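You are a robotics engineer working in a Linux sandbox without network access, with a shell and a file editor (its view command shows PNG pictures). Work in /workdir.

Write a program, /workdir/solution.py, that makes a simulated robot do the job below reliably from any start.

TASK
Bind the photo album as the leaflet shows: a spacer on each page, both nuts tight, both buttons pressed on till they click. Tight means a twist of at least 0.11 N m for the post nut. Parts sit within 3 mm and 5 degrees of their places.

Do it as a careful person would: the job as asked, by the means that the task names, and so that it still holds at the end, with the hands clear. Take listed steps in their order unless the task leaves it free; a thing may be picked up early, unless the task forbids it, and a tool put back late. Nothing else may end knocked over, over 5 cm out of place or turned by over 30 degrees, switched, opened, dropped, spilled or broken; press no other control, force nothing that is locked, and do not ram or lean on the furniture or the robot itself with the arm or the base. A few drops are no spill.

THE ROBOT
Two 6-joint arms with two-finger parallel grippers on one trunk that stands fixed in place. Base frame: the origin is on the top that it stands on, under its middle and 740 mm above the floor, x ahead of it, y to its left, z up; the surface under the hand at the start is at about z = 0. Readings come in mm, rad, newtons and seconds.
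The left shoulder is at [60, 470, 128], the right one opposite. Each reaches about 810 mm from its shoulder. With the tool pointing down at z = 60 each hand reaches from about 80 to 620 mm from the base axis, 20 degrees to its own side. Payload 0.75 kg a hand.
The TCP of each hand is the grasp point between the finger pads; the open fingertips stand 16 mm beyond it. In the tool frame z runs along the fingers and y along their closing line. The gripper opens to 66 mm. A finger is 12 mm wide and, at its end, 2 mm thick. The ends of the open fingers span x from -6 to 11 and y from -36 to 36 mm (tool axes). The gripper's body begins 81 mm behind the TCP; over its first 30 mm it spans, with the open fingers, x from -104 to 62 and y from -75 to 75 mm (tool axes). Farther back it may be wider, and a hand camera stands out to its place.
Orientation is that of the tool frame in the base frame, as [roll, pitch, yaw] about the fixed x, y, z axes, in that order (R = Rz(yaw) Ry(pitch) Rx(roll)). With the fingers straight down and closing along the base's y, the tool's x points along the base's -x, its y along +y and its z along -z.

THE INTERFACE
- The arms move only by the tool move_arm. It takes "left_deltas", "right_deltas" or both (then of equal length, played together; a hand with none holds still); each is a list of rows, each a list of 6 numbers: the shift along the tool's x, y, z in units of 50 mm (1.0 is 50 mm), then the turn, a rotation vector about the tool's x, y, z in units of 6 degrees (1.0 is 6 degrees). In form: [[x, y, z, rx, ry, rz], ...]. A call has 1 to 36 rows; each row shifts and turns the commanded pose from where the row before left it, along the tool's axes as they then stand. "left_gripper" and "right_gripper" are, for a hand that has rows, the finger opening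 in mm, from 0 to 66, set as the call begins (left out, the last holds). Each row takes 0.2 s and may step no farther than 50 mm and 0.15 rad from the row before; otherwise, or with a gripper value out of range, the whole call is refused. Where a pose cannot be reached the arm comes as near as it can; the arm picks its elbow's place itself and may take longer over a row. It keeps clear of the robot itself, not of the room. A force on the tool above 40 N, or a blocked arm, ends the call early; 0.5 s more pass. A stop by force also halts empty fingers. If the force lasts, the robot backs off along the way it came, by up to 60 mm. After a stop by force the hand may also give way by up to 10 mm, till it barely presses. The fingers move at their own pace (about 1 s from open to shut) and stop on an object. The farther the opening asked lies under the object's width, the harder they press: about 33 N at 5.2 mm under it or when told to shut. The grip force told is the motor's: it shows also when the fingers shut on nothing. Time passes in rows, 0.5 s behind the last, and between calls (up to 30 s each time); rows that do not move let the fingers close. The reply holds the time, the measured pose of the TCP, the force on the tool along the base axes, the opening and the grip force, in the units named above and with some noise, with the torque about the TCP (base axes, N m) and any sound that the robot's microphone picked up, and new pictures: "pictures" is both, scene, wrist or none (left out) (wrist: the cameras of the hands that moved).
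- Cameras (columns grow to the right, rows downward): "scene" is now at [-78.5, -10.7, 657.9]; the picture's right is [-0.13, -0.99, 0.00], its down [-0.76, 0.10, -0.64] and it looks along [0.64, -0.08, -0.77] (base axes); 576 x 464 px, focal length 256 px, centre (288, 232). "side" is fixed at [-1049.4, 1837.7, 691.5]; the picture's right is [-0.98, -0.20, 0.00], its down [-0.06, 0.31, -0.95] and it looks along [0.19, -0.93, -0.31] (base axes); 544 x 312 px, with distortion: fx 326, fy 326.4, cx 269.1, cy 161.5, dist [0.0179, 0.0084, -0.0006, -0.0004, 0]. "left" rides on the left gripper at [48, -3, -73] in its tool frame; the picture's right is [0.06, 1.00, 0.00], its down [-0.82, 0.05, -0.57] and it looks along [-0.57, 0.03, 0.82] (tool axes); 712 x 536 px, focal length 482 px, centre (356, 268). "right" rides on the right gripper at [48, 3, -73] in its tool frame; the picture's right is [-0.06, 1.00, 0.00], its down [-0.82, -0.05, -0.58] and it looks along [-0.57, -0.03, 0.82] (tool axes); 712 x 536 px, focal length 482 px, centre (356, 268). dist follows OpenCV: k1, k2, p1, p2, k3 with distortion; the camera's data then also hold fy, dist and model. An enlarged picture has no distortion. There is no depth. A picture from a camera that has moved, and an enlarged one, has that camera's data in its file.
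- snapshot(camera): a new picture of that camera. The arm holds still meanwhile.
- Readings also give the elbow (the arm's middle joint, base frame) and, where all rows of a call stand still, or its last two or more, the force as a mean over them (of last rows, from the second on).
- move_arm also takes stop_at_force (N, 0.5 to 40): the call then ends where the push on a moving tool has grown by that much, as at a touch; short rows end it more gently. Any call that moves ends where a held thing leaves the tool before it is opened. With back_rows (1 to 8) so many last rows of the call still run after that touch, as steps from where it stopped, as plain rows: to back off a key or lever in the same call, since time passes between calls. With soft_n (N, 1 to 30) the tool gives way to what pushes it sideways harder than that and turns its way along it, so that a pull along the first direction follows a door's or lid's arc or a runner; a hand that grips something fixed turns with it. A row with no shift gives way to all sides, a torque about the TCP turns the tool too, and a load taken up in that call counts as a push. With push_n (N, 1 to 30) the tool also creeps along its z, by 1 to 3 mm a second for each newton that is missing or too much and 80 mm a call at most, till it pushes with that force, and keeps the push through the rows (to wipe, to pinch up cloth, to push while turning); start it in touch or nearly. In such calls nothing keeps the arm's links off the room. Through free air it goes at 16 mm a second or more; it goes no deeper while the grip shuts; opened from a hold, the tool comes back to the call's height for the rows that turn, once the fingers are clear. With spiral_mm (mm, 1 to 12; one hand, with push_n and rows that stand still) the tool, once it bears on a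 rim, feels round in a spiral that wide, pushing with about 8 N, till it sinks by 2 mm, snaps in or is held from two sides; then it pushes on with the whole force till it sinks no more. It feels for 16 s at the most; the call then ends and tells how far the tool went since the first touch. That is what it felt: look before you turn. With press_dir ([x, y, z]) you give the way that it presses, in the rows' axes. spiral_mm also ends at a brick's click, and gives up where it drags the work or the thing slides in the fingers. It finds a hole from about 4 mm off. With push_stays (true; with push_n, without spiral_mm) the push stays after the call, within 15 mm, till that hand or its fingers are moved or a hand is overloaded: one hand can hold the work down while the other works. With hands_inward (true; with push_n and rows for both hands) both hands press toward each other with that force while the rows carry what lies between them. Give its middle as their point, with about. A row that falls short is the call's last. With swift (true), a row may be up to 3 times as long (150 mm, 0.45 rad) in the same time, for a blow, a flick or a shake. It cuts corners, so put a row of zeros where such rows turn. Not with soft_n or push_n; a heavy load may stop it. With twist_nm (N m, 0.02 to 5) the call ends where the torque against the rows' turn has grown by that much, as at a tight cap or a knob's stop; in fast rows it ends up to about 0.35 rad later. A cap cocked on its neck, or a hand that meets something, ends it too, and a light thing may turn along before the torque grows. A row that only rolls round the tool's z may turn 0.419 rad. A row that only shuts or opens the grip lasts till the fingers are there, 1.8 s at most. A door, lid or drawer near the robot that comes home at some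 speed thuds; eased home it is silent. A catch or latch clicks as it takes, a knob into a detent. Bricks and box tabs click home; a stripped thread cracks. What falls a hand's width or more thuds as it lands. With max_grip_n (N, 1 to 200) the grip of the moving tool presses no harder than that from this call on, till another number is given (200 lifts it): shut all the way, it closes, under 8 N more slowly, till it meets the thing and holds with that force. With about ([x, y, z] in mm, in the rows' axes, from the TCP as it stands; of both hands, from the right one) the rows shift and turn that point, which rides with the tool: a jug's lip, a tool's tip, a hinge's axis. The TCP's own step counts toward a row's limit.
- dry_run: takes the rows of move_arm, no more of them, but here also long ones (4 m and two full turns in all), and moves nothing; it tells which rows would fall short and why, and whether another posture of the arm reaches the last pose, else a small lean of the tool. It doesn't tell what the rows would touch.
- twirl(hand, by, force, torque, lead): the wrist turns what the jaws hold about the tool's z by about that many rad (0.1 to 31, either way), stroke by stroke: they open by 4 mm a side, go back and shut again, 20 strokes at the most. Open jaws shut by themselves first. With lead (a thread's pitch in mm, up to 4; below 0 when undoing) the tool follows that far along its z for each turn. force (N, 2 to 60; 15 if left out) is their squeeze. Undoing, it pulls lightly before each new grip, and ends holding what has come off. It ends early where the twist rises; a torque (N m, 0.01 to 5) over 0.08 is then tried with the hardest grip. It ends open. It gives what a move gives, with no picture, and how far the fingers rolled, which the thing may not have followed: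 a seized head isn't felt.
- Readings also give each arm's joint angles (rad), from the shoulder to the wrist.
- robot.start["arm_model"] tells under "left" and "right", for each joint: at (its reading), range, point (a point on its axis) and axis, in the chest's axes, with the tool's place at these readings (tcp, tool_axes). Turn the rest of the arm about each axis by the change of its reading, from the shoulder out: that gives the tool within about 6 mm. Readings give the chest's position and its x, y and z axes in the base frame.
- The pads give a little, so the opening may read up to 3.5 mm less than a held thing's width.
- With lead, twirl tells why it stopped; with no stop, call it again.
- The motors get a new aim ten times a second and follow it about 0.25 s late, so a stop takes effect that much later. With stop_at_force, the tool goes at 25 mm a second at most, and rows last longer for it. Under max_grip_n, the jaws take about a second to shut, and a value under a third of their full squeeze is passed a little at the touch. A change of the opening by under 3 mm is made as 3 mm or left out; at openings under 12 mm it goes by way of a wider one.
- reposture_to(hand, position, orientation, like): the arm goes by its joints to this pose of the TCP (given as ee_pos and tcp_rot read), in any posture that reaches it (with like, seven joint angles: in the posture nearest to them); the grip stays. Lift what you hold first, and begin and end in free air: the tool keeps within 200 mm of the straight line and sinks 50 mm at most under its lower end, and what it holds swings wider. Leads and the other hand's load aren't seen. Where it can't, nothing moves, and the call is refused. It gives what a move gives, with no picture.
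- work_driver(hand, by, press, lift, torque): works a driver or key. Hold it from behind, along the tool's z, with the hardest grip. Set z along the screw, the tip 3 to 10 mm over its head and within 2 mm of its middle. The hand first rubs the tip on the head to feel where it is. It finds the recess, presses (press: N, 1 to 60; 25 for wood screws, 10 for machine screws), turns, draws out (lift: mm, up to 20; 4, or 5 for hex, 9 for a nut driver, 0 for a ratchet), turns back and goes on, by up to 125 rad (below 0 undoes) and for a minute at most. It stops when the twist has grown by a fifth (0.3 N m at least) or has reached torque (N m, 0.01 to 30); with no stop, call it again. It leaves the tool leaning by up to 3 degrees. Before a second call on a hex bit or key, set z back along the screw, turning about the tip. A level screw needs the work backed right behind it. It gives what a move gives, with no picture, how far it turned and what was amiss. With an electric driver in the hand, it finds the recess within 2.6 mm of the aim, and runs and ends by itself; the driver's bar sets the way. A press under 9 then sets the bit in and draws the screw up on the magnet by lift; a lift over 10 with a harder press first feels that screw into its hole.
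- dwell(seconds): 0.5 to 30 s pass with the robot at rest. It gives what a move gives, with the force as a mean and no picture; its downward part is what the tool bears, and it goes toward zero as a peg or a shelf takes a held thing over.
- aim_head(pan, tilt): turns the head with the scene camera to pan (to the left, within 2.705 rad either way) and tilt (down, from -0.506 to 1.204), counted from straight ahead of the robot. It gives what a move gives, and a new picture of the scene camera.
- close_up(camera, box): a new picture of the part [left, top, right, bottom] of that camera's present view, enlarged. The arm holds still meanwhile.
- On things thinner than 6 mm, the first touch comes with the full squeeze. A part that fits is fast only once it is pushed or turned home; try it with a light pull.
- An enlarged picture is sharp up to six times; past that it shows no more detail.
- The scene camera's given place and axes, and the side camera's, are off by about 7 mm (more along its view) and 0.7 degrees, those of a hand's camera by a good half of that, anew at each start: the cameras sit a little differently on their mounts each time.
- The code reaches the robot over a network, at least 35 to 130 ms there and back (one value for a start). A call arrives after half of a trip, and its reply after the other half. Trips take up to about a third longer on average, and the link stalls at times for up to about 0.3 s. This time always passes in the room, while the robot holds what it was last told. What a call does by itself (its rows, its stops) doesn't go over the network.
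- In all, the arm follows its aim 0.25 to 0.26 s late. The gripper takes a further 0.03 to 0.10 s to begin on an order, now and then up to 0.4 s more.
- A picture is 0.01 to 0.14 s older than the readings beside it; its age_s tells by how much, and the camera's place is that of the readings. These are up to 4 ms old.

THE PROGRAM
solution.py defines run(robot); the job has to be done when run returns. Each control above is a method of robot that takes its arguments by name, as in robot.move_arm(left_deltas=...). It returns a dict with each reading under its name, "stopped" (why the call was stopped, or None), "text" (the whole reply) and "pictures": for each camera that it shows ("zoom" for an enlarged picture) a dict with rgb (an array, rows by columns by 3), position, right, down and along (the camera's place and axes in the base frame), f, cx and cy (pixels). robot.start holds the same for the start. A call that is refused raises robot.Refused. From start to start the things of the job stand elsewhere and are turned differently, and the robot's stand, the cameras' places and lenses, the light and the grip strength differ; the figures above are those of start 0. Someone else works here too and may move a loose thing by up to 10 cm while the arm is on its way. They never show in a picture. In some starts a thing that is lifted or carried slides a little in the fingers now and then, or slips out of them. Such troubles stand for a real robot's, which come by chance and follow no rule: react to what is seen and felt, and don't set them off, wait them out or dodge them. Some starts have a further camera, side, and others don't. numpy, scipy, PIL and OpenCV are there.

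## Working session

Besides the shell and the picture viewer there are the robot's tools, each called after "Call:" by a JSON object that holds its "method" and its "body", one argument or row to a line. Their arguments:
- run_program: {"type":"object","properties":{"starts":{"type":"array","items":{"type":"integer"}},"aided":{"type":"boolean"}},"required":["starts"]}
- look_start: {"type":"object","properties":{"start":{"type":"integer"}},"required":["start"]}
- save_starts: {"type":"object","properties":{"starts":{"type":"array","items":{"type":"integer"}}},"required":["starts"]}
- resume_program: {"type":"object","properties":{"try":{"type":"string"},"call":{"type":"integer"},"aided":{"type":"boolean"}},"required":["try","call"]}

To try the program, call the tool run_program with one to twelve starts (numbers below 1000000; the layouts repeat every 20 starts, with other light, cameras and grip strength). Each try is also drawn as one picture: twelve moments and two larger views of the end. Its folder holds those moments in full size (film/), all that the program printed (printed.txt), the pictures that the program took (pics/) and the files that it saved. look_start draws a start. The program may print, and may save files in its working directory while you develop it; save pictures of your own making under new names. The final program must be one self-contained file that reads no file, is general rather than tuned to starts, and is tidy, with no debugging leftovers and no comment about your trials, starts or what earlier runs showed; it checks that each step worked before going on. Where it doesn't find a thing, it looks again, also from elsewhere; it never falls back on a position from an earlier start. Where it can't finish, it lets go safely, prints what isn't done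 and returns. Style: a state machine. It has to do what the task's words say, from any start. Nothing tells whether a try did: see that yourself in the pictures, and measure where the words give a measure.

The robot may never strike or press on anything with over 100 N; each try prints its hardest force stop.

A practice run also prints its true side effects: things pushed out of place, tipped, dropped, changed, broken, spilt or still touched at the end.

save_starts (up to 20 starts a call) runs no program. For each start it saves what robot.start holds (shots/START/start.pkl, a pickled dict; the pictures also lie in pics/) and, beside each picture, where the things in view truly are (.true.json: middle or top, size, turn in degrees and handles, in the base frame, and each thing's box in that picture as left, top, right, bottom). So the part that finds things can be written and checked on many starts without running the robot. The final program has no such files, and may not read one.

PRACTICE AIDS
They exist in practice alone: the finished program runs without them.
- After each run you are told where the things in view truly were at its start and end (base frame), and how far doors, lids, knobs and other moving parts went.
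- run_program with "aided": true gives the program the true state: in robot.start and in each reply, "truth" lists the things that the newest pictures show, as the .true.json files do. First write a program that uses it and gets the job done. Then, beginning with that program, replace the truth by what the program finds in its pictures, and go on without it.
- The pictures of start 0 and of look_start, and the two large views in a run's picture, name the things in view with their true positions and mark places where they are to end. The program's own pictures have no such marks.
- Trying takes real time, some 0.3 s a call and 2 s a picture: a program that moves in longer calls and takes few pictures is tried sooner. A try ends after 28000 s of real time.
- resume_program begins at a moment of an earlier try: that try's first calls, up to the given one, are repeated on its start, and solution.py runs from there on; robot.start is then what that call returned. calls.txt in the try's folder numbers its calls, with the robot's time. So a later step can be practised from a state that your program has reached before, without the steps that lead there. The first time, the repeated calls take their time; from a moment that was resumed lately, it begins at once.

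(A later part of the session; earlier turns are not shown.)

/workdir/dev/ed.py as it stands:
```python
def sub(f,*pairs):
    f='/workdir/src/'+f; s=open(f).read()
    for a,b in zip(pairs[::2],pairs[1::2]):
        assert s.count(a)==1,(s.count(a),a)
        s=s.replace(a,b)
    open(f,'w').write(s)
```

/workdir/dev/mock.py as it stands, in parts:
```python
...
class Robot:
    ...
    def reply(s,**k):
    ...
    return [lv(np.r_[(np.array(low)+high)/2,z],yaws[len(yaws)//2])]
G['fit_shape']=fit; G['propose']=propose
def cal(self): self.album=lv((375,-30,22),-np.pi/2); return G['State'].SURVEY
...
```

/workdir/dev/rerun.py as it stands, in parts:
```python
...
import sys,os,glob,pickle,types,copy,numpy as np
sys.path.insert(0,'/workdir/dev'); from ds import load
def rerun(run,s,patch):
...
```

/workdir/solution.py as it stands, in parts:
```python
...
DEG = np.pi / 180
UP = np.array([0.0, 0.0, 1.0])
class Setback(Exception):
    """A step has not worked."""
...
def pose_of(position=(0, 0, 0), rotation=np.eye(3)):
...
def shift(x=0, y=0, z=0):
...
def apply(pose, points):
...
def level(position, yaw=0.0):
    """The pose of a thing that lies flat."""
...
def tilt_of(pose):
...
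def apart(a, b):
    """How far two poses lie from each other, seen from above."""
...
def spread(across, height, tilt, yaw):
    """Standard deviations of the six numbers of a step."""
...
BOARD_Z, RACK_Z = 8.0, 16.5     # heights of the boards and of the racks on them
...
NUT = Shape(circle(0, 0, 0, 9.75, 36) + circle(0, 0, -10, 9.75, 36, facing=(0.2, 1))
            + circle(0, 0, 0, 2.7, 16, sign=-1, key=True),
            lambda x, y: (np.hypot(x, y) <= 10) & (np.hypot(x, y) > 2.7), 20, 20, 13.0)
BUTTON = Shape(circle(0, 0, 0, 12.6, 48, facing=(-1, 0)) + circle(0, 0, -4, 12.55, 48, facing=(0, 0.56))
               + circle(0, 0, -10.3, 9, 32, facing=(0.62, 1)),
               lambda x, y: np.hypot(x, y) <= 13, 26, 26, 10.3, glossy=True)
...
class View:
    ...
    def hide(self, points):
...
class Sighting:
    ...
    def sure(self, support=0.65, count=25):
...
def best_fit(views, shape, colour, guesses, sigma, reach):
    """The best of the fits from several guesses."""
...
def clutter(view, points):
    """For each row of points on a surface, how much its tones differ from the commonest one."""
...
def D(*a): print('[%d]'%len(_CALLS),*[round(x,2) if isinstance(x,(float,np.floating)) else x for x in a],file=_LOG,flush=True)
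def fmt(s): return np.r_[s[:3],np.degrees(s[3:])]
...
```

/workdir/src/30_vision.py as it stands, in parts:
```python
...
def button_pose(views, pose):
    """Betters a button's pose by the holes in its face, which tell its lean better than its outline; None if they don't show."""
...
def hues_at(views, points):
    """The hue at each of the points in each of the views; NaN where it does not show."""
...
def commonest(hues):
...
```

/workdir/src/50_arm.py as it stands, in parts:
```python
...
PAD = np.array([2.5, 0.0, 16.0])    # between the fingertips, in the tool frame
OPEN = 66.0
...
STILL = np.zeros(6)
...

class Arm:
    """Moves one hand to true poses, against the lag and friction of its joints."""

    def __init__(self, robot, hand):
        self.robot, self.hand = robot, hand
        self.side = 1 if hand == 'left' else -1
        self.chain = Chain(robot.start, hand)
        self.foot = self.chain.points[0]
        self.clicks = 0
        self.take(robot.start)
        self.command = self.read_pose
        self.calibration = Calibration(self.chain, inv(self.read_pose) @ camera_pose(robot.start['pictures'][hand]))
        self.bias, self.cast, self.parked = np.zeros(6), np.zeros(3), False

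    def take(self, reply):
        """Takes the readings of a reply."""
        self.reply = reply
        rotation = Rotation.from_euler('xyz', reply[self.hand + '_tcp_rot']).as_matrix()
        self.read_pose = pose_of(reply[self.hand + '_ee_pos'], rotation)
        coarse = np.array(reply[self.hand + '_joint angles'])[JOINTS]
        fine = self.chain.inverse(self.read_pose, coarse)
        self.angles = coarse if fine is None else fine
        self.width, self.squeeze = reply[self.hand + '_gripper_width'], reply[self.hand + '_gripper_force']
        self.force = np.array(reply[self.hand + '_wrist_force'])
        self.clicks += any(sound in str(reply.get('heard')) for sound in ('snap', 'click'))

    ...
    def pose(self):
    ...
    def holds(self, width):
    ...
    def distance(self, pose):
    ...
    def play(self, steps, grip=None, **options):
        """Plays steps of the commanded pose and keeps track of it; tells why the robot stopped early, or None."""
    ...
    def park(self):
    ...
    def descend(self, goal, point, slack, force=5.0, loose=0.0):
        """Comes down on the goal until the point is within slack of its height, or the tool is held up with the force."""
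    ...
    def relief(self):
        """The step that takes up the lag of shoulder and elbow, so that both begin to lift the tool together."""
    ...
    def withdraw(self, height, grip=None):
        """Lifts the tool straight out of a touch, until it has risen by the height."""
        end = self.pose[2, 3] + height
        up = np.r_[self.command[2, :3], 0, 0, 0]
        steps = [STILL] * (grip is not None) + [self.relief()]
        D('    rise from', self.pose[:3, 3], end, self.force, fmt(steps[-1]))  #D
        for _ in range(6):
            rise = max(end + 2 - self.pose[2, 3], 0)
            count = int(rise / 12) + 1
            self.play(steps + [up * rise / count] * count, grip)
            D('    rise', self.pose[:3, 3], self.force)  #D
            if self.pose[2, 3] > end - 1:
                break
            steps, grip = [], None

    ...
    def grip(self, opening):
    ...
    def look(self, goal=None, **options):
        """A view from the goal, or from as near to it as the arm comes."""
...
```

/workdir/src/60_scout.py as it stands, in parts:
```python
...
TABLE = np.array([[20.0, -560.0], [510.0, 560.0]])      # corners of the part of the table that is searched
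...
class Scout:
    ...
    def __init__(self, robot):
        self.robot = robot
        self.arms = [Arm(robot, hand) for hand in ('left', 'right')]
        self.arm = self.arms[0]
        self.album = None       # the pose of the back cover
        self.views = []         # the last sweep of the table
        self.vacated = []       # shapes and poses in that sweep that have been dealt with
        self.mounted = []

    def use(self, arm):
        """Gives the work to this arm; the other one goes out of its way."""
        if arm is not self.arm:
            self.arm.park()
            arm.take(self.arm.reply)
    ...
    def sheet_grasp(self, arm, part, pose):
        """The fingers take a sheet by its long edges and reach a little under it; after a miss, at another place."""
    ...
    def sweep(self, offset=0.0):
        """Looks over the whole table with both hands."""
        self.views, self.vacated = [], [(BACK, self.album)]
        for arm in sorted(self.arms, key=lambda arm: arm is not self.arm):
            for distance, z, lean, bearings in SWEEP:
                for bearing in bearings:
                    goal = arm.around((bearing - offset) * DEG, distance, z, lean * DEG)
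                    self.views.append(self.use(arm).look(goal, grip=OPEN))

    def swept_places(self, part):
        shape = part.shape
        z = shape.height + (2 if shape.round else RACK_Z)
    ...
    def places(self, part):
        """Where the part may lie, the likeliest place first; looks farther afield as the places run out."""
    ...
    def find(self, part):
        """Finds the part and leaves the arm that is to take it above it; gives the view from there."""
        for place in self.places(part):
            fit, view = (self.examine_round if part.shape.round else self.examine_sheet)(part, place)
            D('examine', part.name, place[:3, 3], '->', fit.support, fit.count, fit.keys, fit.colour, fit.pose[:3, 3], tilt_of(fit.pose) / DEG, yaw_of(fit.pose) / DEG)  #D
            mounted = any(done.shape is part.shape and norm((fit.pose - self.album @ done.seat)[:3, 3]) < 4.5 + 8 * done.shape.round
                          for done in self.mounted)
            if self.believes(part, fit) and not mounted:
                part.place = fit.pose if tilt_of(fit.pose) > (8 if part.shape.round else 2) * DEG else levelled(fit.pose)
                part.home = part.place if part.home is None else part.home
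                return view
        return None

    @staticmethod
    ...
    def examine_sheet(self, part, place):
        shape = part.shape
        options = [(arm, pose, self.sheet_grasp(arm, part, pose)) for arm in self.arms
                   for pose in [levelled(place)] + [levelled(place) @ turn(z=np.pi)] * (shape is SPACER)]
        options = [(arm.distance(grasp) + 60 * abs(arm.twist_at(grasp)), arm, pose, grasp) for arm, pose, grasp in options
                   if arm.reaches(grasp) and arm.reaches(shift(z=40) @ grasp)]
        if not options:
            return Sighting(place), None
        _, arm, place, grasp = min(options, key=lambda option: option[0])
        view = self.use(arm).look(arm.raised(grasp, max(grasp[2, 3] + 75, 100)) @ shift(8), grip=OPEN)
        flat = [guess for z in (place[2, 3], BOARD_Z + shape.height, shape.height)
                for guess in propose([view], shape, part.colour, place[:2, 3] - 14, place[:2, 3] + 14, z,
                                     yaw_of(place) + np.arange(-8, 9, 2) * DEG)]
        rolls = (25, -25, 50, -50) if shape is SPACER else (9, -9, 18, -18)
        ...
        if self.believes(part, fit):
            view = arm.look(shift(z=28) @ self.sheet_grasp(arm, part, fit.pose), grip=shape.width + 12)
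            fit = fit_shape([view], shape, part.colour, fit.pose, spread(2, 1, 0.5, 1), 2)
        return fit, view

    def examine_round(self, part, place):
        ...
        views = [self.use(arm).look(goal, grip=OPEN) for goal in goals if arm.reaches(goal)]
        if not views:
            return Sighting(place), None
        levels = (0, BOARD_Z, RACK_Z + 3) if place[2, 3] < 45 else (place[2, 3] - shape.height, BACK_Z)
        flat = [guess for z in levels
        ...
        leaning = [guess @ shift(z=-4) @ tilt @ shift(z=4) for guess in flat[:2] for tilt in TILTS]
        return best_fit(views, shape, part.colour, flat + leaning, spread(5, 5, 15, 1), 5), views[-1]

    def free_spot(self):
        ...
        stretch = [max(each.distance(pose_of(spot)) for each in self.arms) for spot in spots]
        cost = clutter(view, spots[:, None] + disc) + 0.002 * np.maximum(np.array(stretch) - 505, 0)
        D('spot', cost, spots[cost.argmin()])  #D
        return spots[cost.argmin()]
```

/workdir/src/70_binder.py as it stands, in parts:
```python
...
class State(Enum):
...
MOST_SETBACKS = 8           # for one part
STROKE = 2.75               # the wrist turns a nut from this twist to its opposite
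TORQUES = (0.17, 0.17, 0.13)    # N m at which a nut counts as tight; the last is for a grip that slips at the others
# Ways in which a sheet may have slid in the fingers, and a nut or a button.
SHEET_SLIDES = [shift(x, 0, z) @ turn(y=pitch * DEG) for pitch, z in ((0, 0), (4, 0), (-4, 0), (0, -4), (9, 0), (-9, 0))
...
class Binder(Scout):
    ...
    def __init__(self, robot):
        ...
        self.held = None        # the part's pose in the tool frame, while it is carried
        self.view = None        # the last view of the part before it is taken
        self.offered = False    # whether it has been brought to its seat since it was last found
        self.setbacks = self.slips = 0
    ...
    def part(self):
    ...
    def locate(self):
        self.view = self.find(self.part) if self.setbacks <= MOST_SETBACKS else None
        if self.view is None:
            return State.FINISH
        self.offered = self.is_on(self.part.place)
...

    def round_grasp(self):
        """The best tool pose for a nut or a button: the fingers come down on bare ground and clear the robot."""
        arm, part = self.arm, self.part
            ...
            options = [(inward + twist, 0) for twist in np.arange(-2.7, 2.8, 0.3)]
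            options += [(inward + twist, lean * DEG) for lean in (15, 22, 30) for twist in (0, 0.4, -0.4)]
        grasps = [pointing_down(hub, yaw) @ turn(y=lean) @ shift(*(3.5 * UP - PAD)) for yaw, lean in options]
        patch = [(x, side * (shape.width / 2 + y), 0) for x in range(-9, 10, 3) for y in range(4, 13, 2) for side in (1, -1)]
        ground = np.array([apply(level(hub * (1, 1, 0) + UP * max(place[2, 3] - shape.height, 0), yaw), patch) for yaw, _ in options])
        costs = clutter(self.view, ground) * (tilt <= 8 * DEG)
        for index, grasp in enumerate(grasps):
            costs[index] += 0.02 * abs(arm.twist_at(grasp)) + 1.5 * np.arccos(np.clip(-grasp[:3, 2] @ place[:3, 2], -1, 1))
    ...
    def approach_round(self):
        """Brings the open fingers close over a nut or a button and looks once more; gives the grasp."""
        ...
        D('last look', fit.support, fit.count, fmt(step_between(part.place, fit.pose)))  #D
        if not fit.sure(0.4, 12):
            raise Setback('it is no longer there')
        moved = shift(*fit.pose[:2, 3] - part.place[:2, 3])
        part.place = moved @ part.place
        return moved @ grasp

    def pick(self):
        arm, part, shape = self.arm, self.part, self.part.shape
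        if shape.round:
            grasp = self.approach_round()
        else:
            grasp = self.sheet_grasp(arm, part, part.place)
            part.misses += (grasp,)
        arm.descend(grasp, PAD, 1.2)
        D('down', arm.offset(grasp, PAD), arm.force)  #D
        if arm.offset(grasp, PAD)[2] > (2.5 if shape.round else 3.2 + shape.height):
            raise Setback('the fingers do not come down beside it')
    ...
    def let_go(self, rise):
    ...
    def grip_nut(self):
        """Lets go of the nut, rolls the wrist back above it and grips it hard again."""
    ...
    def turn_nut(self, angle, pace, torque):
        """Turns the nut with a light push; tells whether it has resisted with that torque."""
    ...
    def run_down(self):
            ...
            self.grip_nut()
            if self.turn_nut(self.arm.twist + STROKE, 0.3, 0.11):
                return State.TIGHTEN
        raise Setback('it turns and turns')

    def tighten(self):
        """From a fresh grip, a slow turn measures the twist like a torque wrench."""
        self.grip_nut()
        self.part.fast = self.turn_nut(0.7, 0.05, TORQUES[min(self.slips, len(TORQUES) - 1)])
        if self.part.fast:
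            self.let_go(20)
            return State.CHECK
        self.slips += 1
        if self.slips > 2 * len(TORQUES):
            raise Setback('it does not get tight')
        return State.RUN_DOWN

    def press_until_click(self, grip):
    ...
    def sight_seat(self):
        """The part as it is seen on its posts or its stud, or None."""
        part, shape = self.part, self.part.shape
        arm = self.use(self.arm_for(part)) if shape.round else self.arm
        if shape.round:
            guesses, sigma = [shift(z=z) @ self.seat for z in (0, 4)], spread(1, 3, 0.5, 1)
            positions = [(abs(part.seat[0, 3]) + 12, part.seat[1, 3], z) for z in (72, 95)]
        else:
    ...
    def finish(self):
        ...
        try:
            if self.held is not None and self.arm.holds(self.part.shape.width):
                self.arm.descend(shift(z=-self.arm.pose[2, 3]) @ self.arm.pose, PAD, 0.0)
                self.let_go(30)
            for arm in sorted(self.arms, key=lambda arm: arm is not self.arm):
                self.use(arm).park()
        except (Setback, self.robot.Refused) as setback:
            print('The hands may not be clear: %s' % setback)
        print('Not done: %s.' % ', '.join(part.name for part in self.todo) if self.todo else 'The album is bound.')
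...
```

```bash
cd /workdir && export OMP_NUM_THREADS=1 && python3 dev/c1.py
```

```text
024_0 NUT [166.33 148.38  13.32] [ 0.09 -0.18] 0.027 0.035
024_0 NUT [186.28   0.3   13.07] [ 0.09 -0.18] 0.03 0.043
024_0 BUTTON [ 307.21 -478.56   10.62] [ 0.09 -0.18] 0.061 0.174
024_0 BUTTON [168.39 -25.14   9.29] [ 0.09 -0.18] 0.031 0.057
024_0 BUTTON [ 175.57 -208.9     9.98] [ 0.09 -0.18] 0.039 0.061
024_1 NUT [ 35.84 243.8   13.91] [ 0.1  -0.18] 0.03 0.034
024_1 NUT [154.12  23.73  13.15] [ 0.1  -0.18] 0.033 0.042
024_1 BUTTON [154.3  -20.46  10.28] [ 0.1  -0.18] 0.028 0.057
024_1 BUTTON [  57.54 -165.66    9.01] [ 0.1  -0.18] 0.038 0.06
024_11 NUT [110.59 157.04  14.01] [ 0.1  -0.19] 0.026 0.032
024_11 NUT [138.66   0.71  13.51] [ 0.1  -0.19] 0.029 0.039
024_11 BUTTON [ 111.3  -263.57   10.04] [ 0.1  -0.19] 0.033 0.056
024_13 NUT [205.79  25.88  12.63] [ 0.09 -0.18] 0.033 0.05
024_13 BUTTON [ 395.61 -477.42   11.29] [ 0.09 -0.18] 0.057 0.076
024_13 BUTTON [146.72  -0.99   9.37] [ 0.09 -0.18] 0.024 0.048
024_14 NUT [153.65 172.15  13.56] [ 0.11 -0.22] 0.025 0.032
024_14 NUT [188.14  25.56  14.23] [ 0.11 -0.22] 0.036 0.063
024_14 BUTTON [167.04 -23.65   9.87] [ 0.11 -0.22] 0.034 0.058
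024_14 BUTTON [ 142.31 -353.79   10.58] [ 0.11 -0.22] 0.047 0.067
024_16 NUT [ 98.39 327.42  13.1 ] [ 0.09 -0.21] 0.039 0.052
024_16 NUT [178.71  27.33  13.4 ] [ 0.09 -0.21] 0.031 0.041
024_16 BUTTON [178.93 -25.9    9.31] [ 0.09 -0.21] 0.039 0.064
024_3 NUT [ 81.2  297.45  14.39] [ 0.09 -0.18] 0.027 0.043
024_3 NUT [ 42.2  252.53  15.13] [ 0.09 -0.18] 0.026 0.042
024_3 NUT [187.96  25.55  13.55] [ 0.09 -0.18] 0.031 0.042
024_3 BUTTON [148.04  -2.05  10.81] [ 0.09 -0.18] 0.029 0.05
024_3 BUTTON [ 107.64 -340.93   10.97] [ 0.09 -0.18] 0.033 0.059
024_3 BUTTON [168.49 -24.46  10.24] [ 0.09 -0.18] 0.026 0.061
024_6 NUT [167.63 374.33  12.72] [ 0.1  -0.19] 0.033 0.169
```

View /workdir/v/a.png

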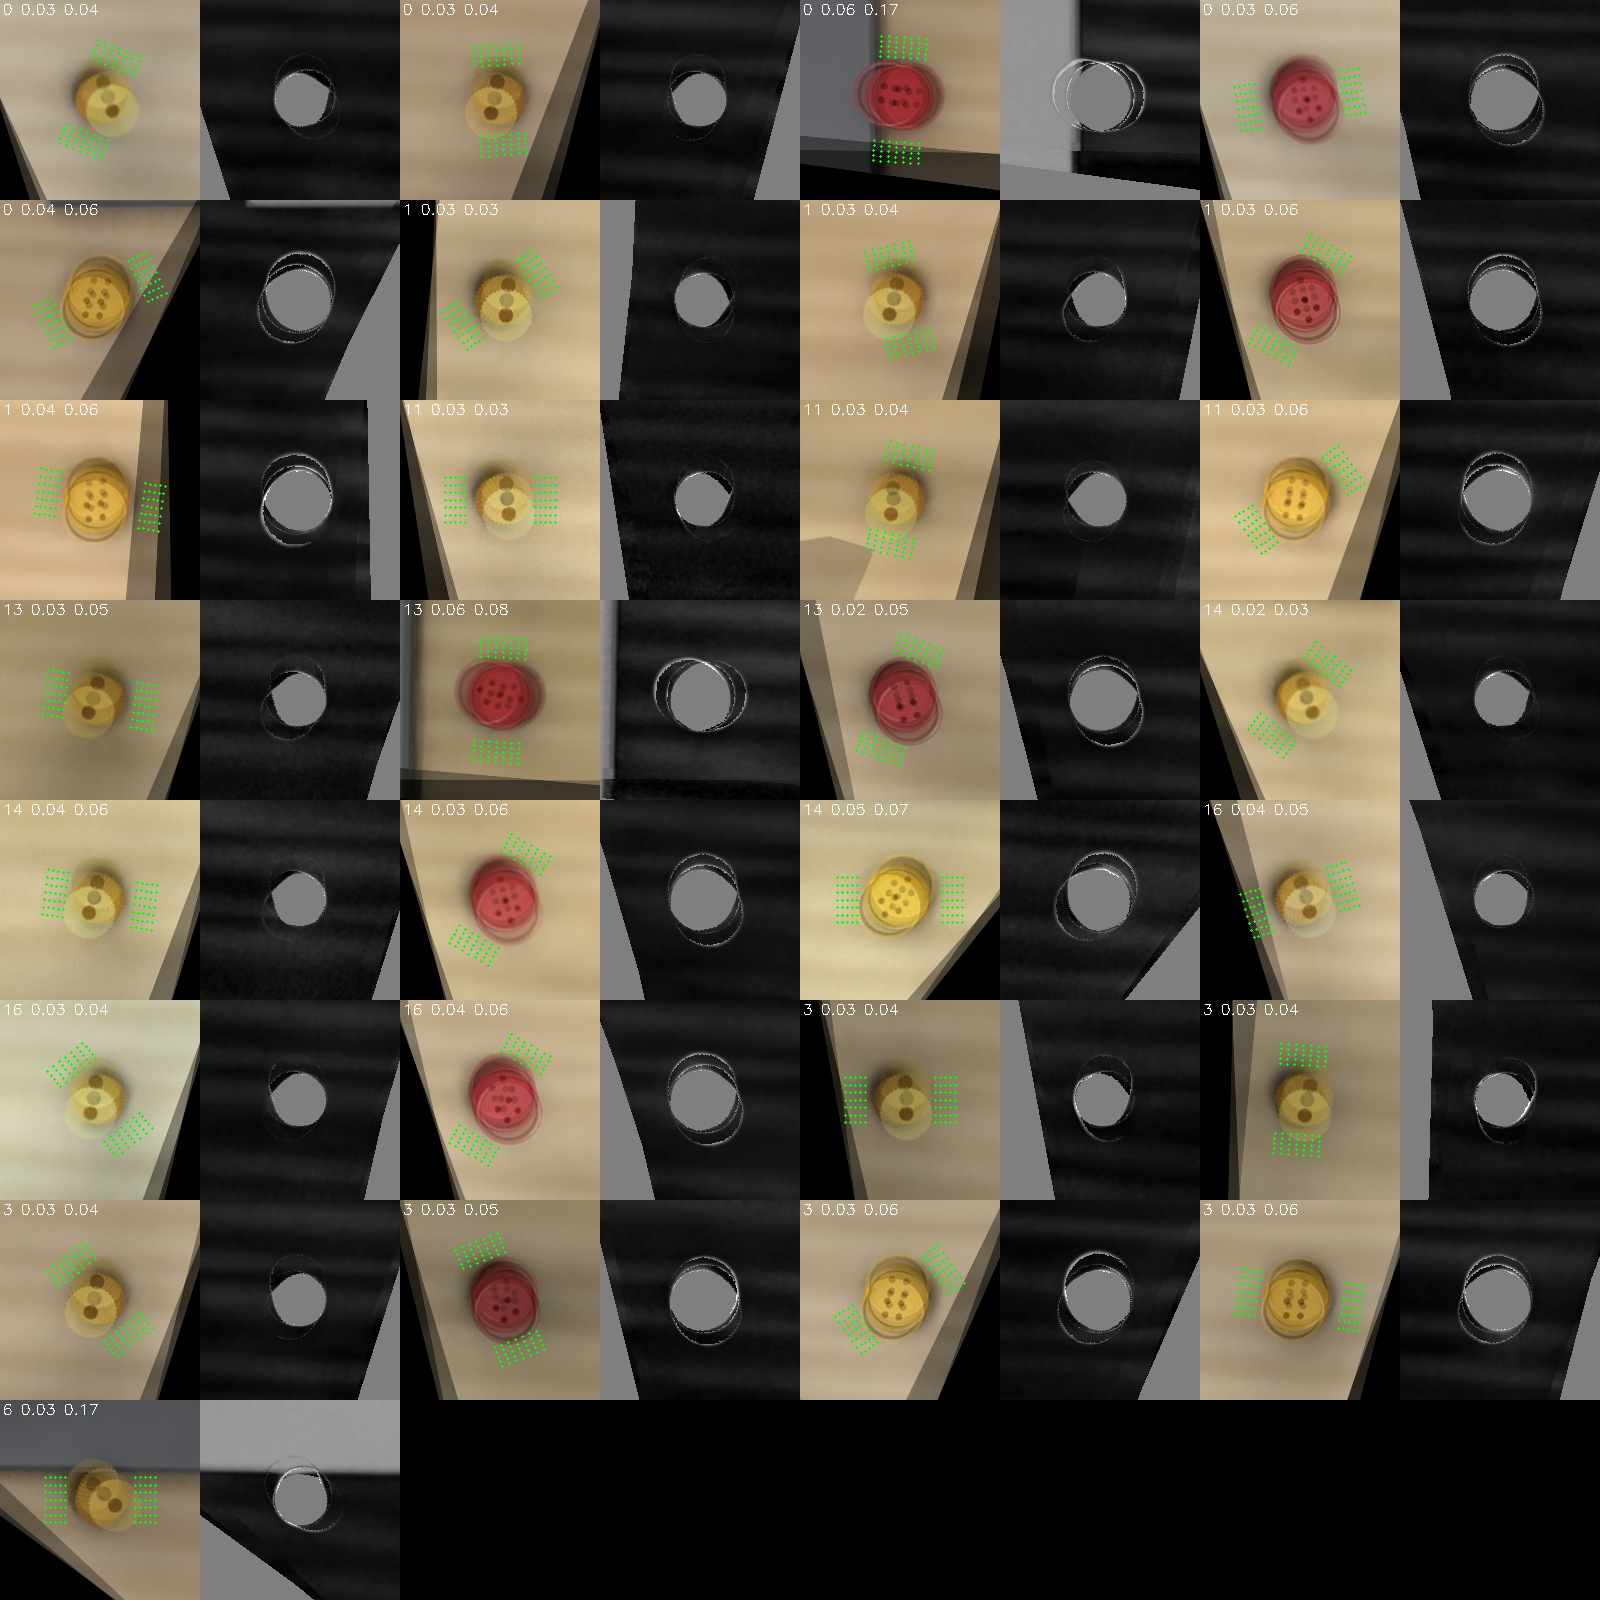

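```bash
cd /workdir && export OMP_NUM_THREADS=1 && cat > /tmp/e1.py <<'E'
import sys; sys.path.insert(0,'/workdir/dev')
from ed import sub
sub('50_arm.py',
'''class Arm:
    """Moves one hand''','''def in_rows(step, pace):
    """The step cut into equal rows that shift by no more than pace."""
    count = int(norm(step[:3]) / pace) + 1
    return [step / count] * count


class Arm:
    """Moves one hand''',
'''        steps = [STILL] * (grip is not None) + [self.relief()]
        D('    rise from', self.pose[:3, 3], end, self.force, fmt(steps[-1]))  #D
        for _ in range(6):
            rise = max(end + 2 - self.pose[2, 3], 0)
            count = int(rise / 12) + 1
            self.play(steps + [up * rise / count] * count, grip)
''','''        steps = [STILL] * (grip is not None) + in_rows(self.relief(), 30)
        D('    rise from', self.pose[:3, 3], end, self.force, fmt(self.relief()))  #D
        for _ in range(6):
            self.play(steps + in_rows(up * max(end + 2 - self.pose[2, 3], 0), 12), grip)
''',
'''        self.clicks = 0
        self.take(robot.start)''','''        self.clicks = 0
        self.drags = [0.12]     # N m that the wrist has read while it turned a nut that ran free
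        self.take(robot.start)''',
'''        self.force = np.array(reply[self.hand + '_wrist_force'])
''','''        self.force, self.torque = np.array(reply[self.hand + '_wrist_force']), reply[self.hand + '_wrist_torque'][2]
''')
sub('60_scout.py',
'''        self.views = []         # the last sweep of the table
''','''        self.views = []         # the last sweep of the table
        self.bare = None        # the hue of the bare table
''',
'''                    self.views.append(self.use(arm).look(goal, grip=OPEN))
''','''                    self.views.append(self.use(arm).look(goal, grip=OPEN))
        grid = np.stack(np.meshgrid(*(np.arange(low, high, 10) for low, high in TABLE.T), [0]), -1)[:, :, 0]
        self.bare = commonest(hues_at(self.views, grid))
''',
'''gives the view from there."""
        for place in self.places(part):
            fit, view = (''','''gives the views from there."""
        for place in self.places(part):
            fit, views = (''',
'''                part.home = part.place if part.home is None else part.home
                return view
        return None
''','''                part.home = part.place if part.home is None else part.home
                return views
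        return []
''',
'''        if not options:
            return Sighting(place), None
''','''        if not options:
            return Sighting(place), []
''',
'''spread(2, 1, 0.5, 1), 2)
        return fit, view
''','''spread(2, 1, 0.5, 1), 2)
        return fit, [view]
''',
'''        if not views:
            return Sighting(place), None
''','''        if not views:
            return Sighting(place), []
''',
'''        return best_fit(views, shape, part.colour, flat + leaning, spread(5, 5, 15, 1), 5), views[-1]
''','''        fit = best_fit(views, shape, part.colour, flat + leaning, spread(5, 5, 15, 1), 5)
        better = button_pose(views, fit.pose) if shape is BUTTON and fit.sure() else None
        D('  outline', fit.pose[:3, 3], tilt_of(fit.pose) / DEG, better is not None)  #D
        if better is not None:
            fit.pose = better @ shift(z=0.4)
        return fit, views
''',
'''        cost = clutter(view, spots[:, None] + disc) + 0.002 * np.maximum(np.array(stretch) - 505, 0)
''','''        cost = clutter(hues_at([view], spots[:, None] + disc), self.bare) + 0.002 * np.maximum(np.array(stretch) - 505, 0)
''')
sub('70_binder.py',
'''TORQUES = (0.17, 0.17, 0.13)    # N m at which a nut counts as tight; the last is for a grip that slips at the others
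''','''TORQUES = (0.17, 0.17, 0.15, 0.15, 0.14, 0.14)      # N m at which a nut counts as tight; less as the grip keeps slipping
''',
'''        self.view = None        # the last view of the part before it is taken
''','''        self.close_views = []   # of the part, before it is taken
''',
'''        self.view = self.find(self.part) if self.setbacks <= MOST_SETBACKS else None
        if self.view is None:
''','''        self.close_views = self.find(self.part) if self.setbacks <= MOST_SETBACKS else []
        if not self.close_views:
''',
'''    def round_grasp(self):
''','''    def clutter_beside(self, yaws):
        """For each bearing of the tool, how much of the ground under the open fingers is not that on which the part stands."""
        shape, place = self.part.shape, self.part.place
        bottom = max(place[2, 3] - shape.height, 0)
        patch = [(x, side * (shape.width / 2 + y), 0) for x in range(-9, 10, 3) for y in range(4, 13, 2) for side in (1, -1)]
        for view in self.close_views:
            view.hide(apply(place, shape.points * (1.15, 1.15, 1)))
        hues = hues_at(self.close_views, np.array([apply(level((*place[:2, 3], bottom + 4), yaw), patch) for yaw in yaws]))
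        return np.maximum(clutter(hues, self.bare if bottom < BOARD_Z / 2 else commonest(hues)) - 0.05, 0)

    def round_grasp(self):
''',
'''            options += [(inward + twist, lean * DEG) for lean in (15, 22, 30) for twist in (0, 0.4, -0.4)]
''','''            options += [(inward + twist, lean * DEG) for lean in (15, 22, 30) for twist in np.arange(-1.2, 1.3, 0.3)]
''',
'''        patch = [(x, side * (shape.width / 2 + y), 0) for x in range(-9, 10, 3) for y in range(4, 13, 2) for side in (1, -1)]
        ground = np.array([apply(level(hub * (1, 1, 0) + UP * max(place[2, 3] - shape.height, 0), yaw), patch) for yaw, _ in options])
        costs = clutter(self.view, ground) * (tilt <= 8 * DEG)
''','''        costs = 6 * self.clutter_beside([yaw for yaw, _ in options]) * (tilt <= 8 * DEG)
''',
'''        if not fit.sure(0.4, 12):
            raise Setback('it is no longer there')
        moved = shift(*fit.pose[:2, 3] - part.place[:2, 3])
        part.place = moved @ part.place
        return moved @ grasp
''','''        if not fit.sure(0.4, 12) or apart(fit.pose, part.place) > 3.5:
            raise Setback('it is no longer there')
        return grasp
''',
'''        if shape.round:
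            grasp = self.approach_round()
        else:
            grasp = self.sheet_grasp(arm, part, part.place)
            part.misses += (grasp,)
''','''        if shape.round:
            slack = {NUT: 6.3, BUTTON: 3.3}[shape] if part.misses else 2.5      # after a miss, a shallow grip will do
            grasp = self.approach_round()
        else:
            slack, grasp = shape.height + 3.2, self.sheet_grasp(arm, part, part.place)
            part.misses += (grasp,)
''',
'''[2] > (2.5 if shape.round else 3.2 + shape.height):''','''[2] > slack:''',
'''            if self.turn_nut(self.arm.twist + STROKE, 0.3, 0.11):
                return State.TIGHTEN
''','''            if self.turn_nut(self.arm.twist + STROKE, 0.3, 0.11):
                return State.TIGHTEN
            self.arm.drags.append(self.arm.torque)
''',
'''        """From a fresh grip, a slow turn measures the twist like a torque wrench."""
        self.grip_nut()
        self.part.fast = self.turn_nut(0.7, 0.05, TORQUES[min(self.slips, len(TORQUES) - 1)])
        if self.part.fast:
            self.let_go(20)
            return State.CHECK
        self.slips += 1
        if self.slips > 2 * len(TORQUES):
            raise Setback('it does not get tight')
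        return State.RUN_DOWN
''','''        """From a fresh grip, a slow turn measures the twist like a torque wrench, up to where the fingers slip."""
        if self.slips >= len(TORQUES):
            raise Setback('it does not get tight')
        arm, wanted = self.arm, TORQUES[self.slips]
        self.grip_nut()
        twist = wanted if self.turn_nut(0.7, 0.05, wanted) else arm.torque - np.median(arm.drags)
        D('  twist', twist, wanted, np.median(arm.drags))  #D
        self.part.fast = twist >= min(wanted, 0.15)
        if self.part.fast:
            self.let_go(20)
            return State.CHECK
        self.slips += 1
        return State.TIGHTEN if twist > 0.06 else State.RUN_DOWN
''',
'''        arm, part, shape = self.arm, self.part, self.part.shape
        ends = apply(part.place, shape.holes)
        spot = ends.mean(0) + (ends[ends[:, 2].argmax()] - ends.mean(0)) / 2
''','''        part, shape = self.part, self.part.shape
        ends = apply(part.place, shape.holes)
        spot = ends.mean(0) + 0.75 * (ends[ends[:, 2].argmax()] - ends.mean(0))
        arm = self.use(min(self.arms, key=lambda arm: arm.distance(pose_of(spot))))
''',
'''        try:
            if self.held is not None and self.arm.holds(self.part.shape.width):
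                self.arm.descend(shift(z=-self.arm.pose[2, 3]) @ self.arm.pose, PAD, 0.0)
                self.let_go(30)
            for arm in sorted(self.arms, key=lambda arm: arm is not self.arm):
                self.use(arm).park()
''','''        arm = self.arm
        try:
            if self.held is not None and arm.holds(self.part.shape.width):
                arm.descend(shift(z=-arm.pose[2, 3]) @ arm.pose, PAD, 0.0)
            if arm.squeeze > 3:
                arm.grip(arm.width + 14)
                arm.withdraw(30)
            for each in sorted(self.arms, key=lambda each: each is not arm):
                self.use(each).park()
''')
E
python3 /tmp/e1.py && sed -i "s/^G\['fit_shape'\]=fit; G\['propose'\]=propose/G['fit_shape']=fit; G['propose']=propose; G['button_pose']=lambda v,p:None/" dev/mock.py && dev/build.sh && python3 dev/flakes.py solution.py | head -30; for p in 0 0.05 0.15; do timeout 280 python3 dev/mock.py $p | tail -4; done
```

```text
1534 solution.py
unused local u propose
unused local v propose
unused local index button_pose
unused local posts strangeness
unused local x strangeness
unused local distance places_around
unused local bearing places_around
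unused local tilts examine_sheet
unused local patch clutter_beside
unused local hub round_grasp
unused local way round_grasp
unused local pivot inspect_held
unused local lean set_down
unused local spine sight_seat
unused globals ['_time']
unused attrs {'__getattr__', 'pick', 'tighten', 'set_down', 'check', 'run_down', 'press', 'last', 'finish', 'thread', 'survey', 'recover', 'calibrate', 'locate', 'push'}
unknown attrs {'PRIOR'}
long lines [358, 429, 885, 886, 988, 1014, 1015, 1056, 1174, 1377, 1409, 1445, 1517, 1526]
The album is bound.
552 754.8000000000235
the left nut, pick: it is no longer there
The album is bound.
545 747.5000000000227
the red button, pick: the fingers have not taken it
the red button, thread: it has left the fingers
The album is bound.
625 833.5000000000365
```

```bash
cd /workdir && cp solution.py bak/sol_025.py && mkdir -p bak/c8 && cp src/* bak/c8/; pkill -f rerun.py
```

```text
(no output)
```

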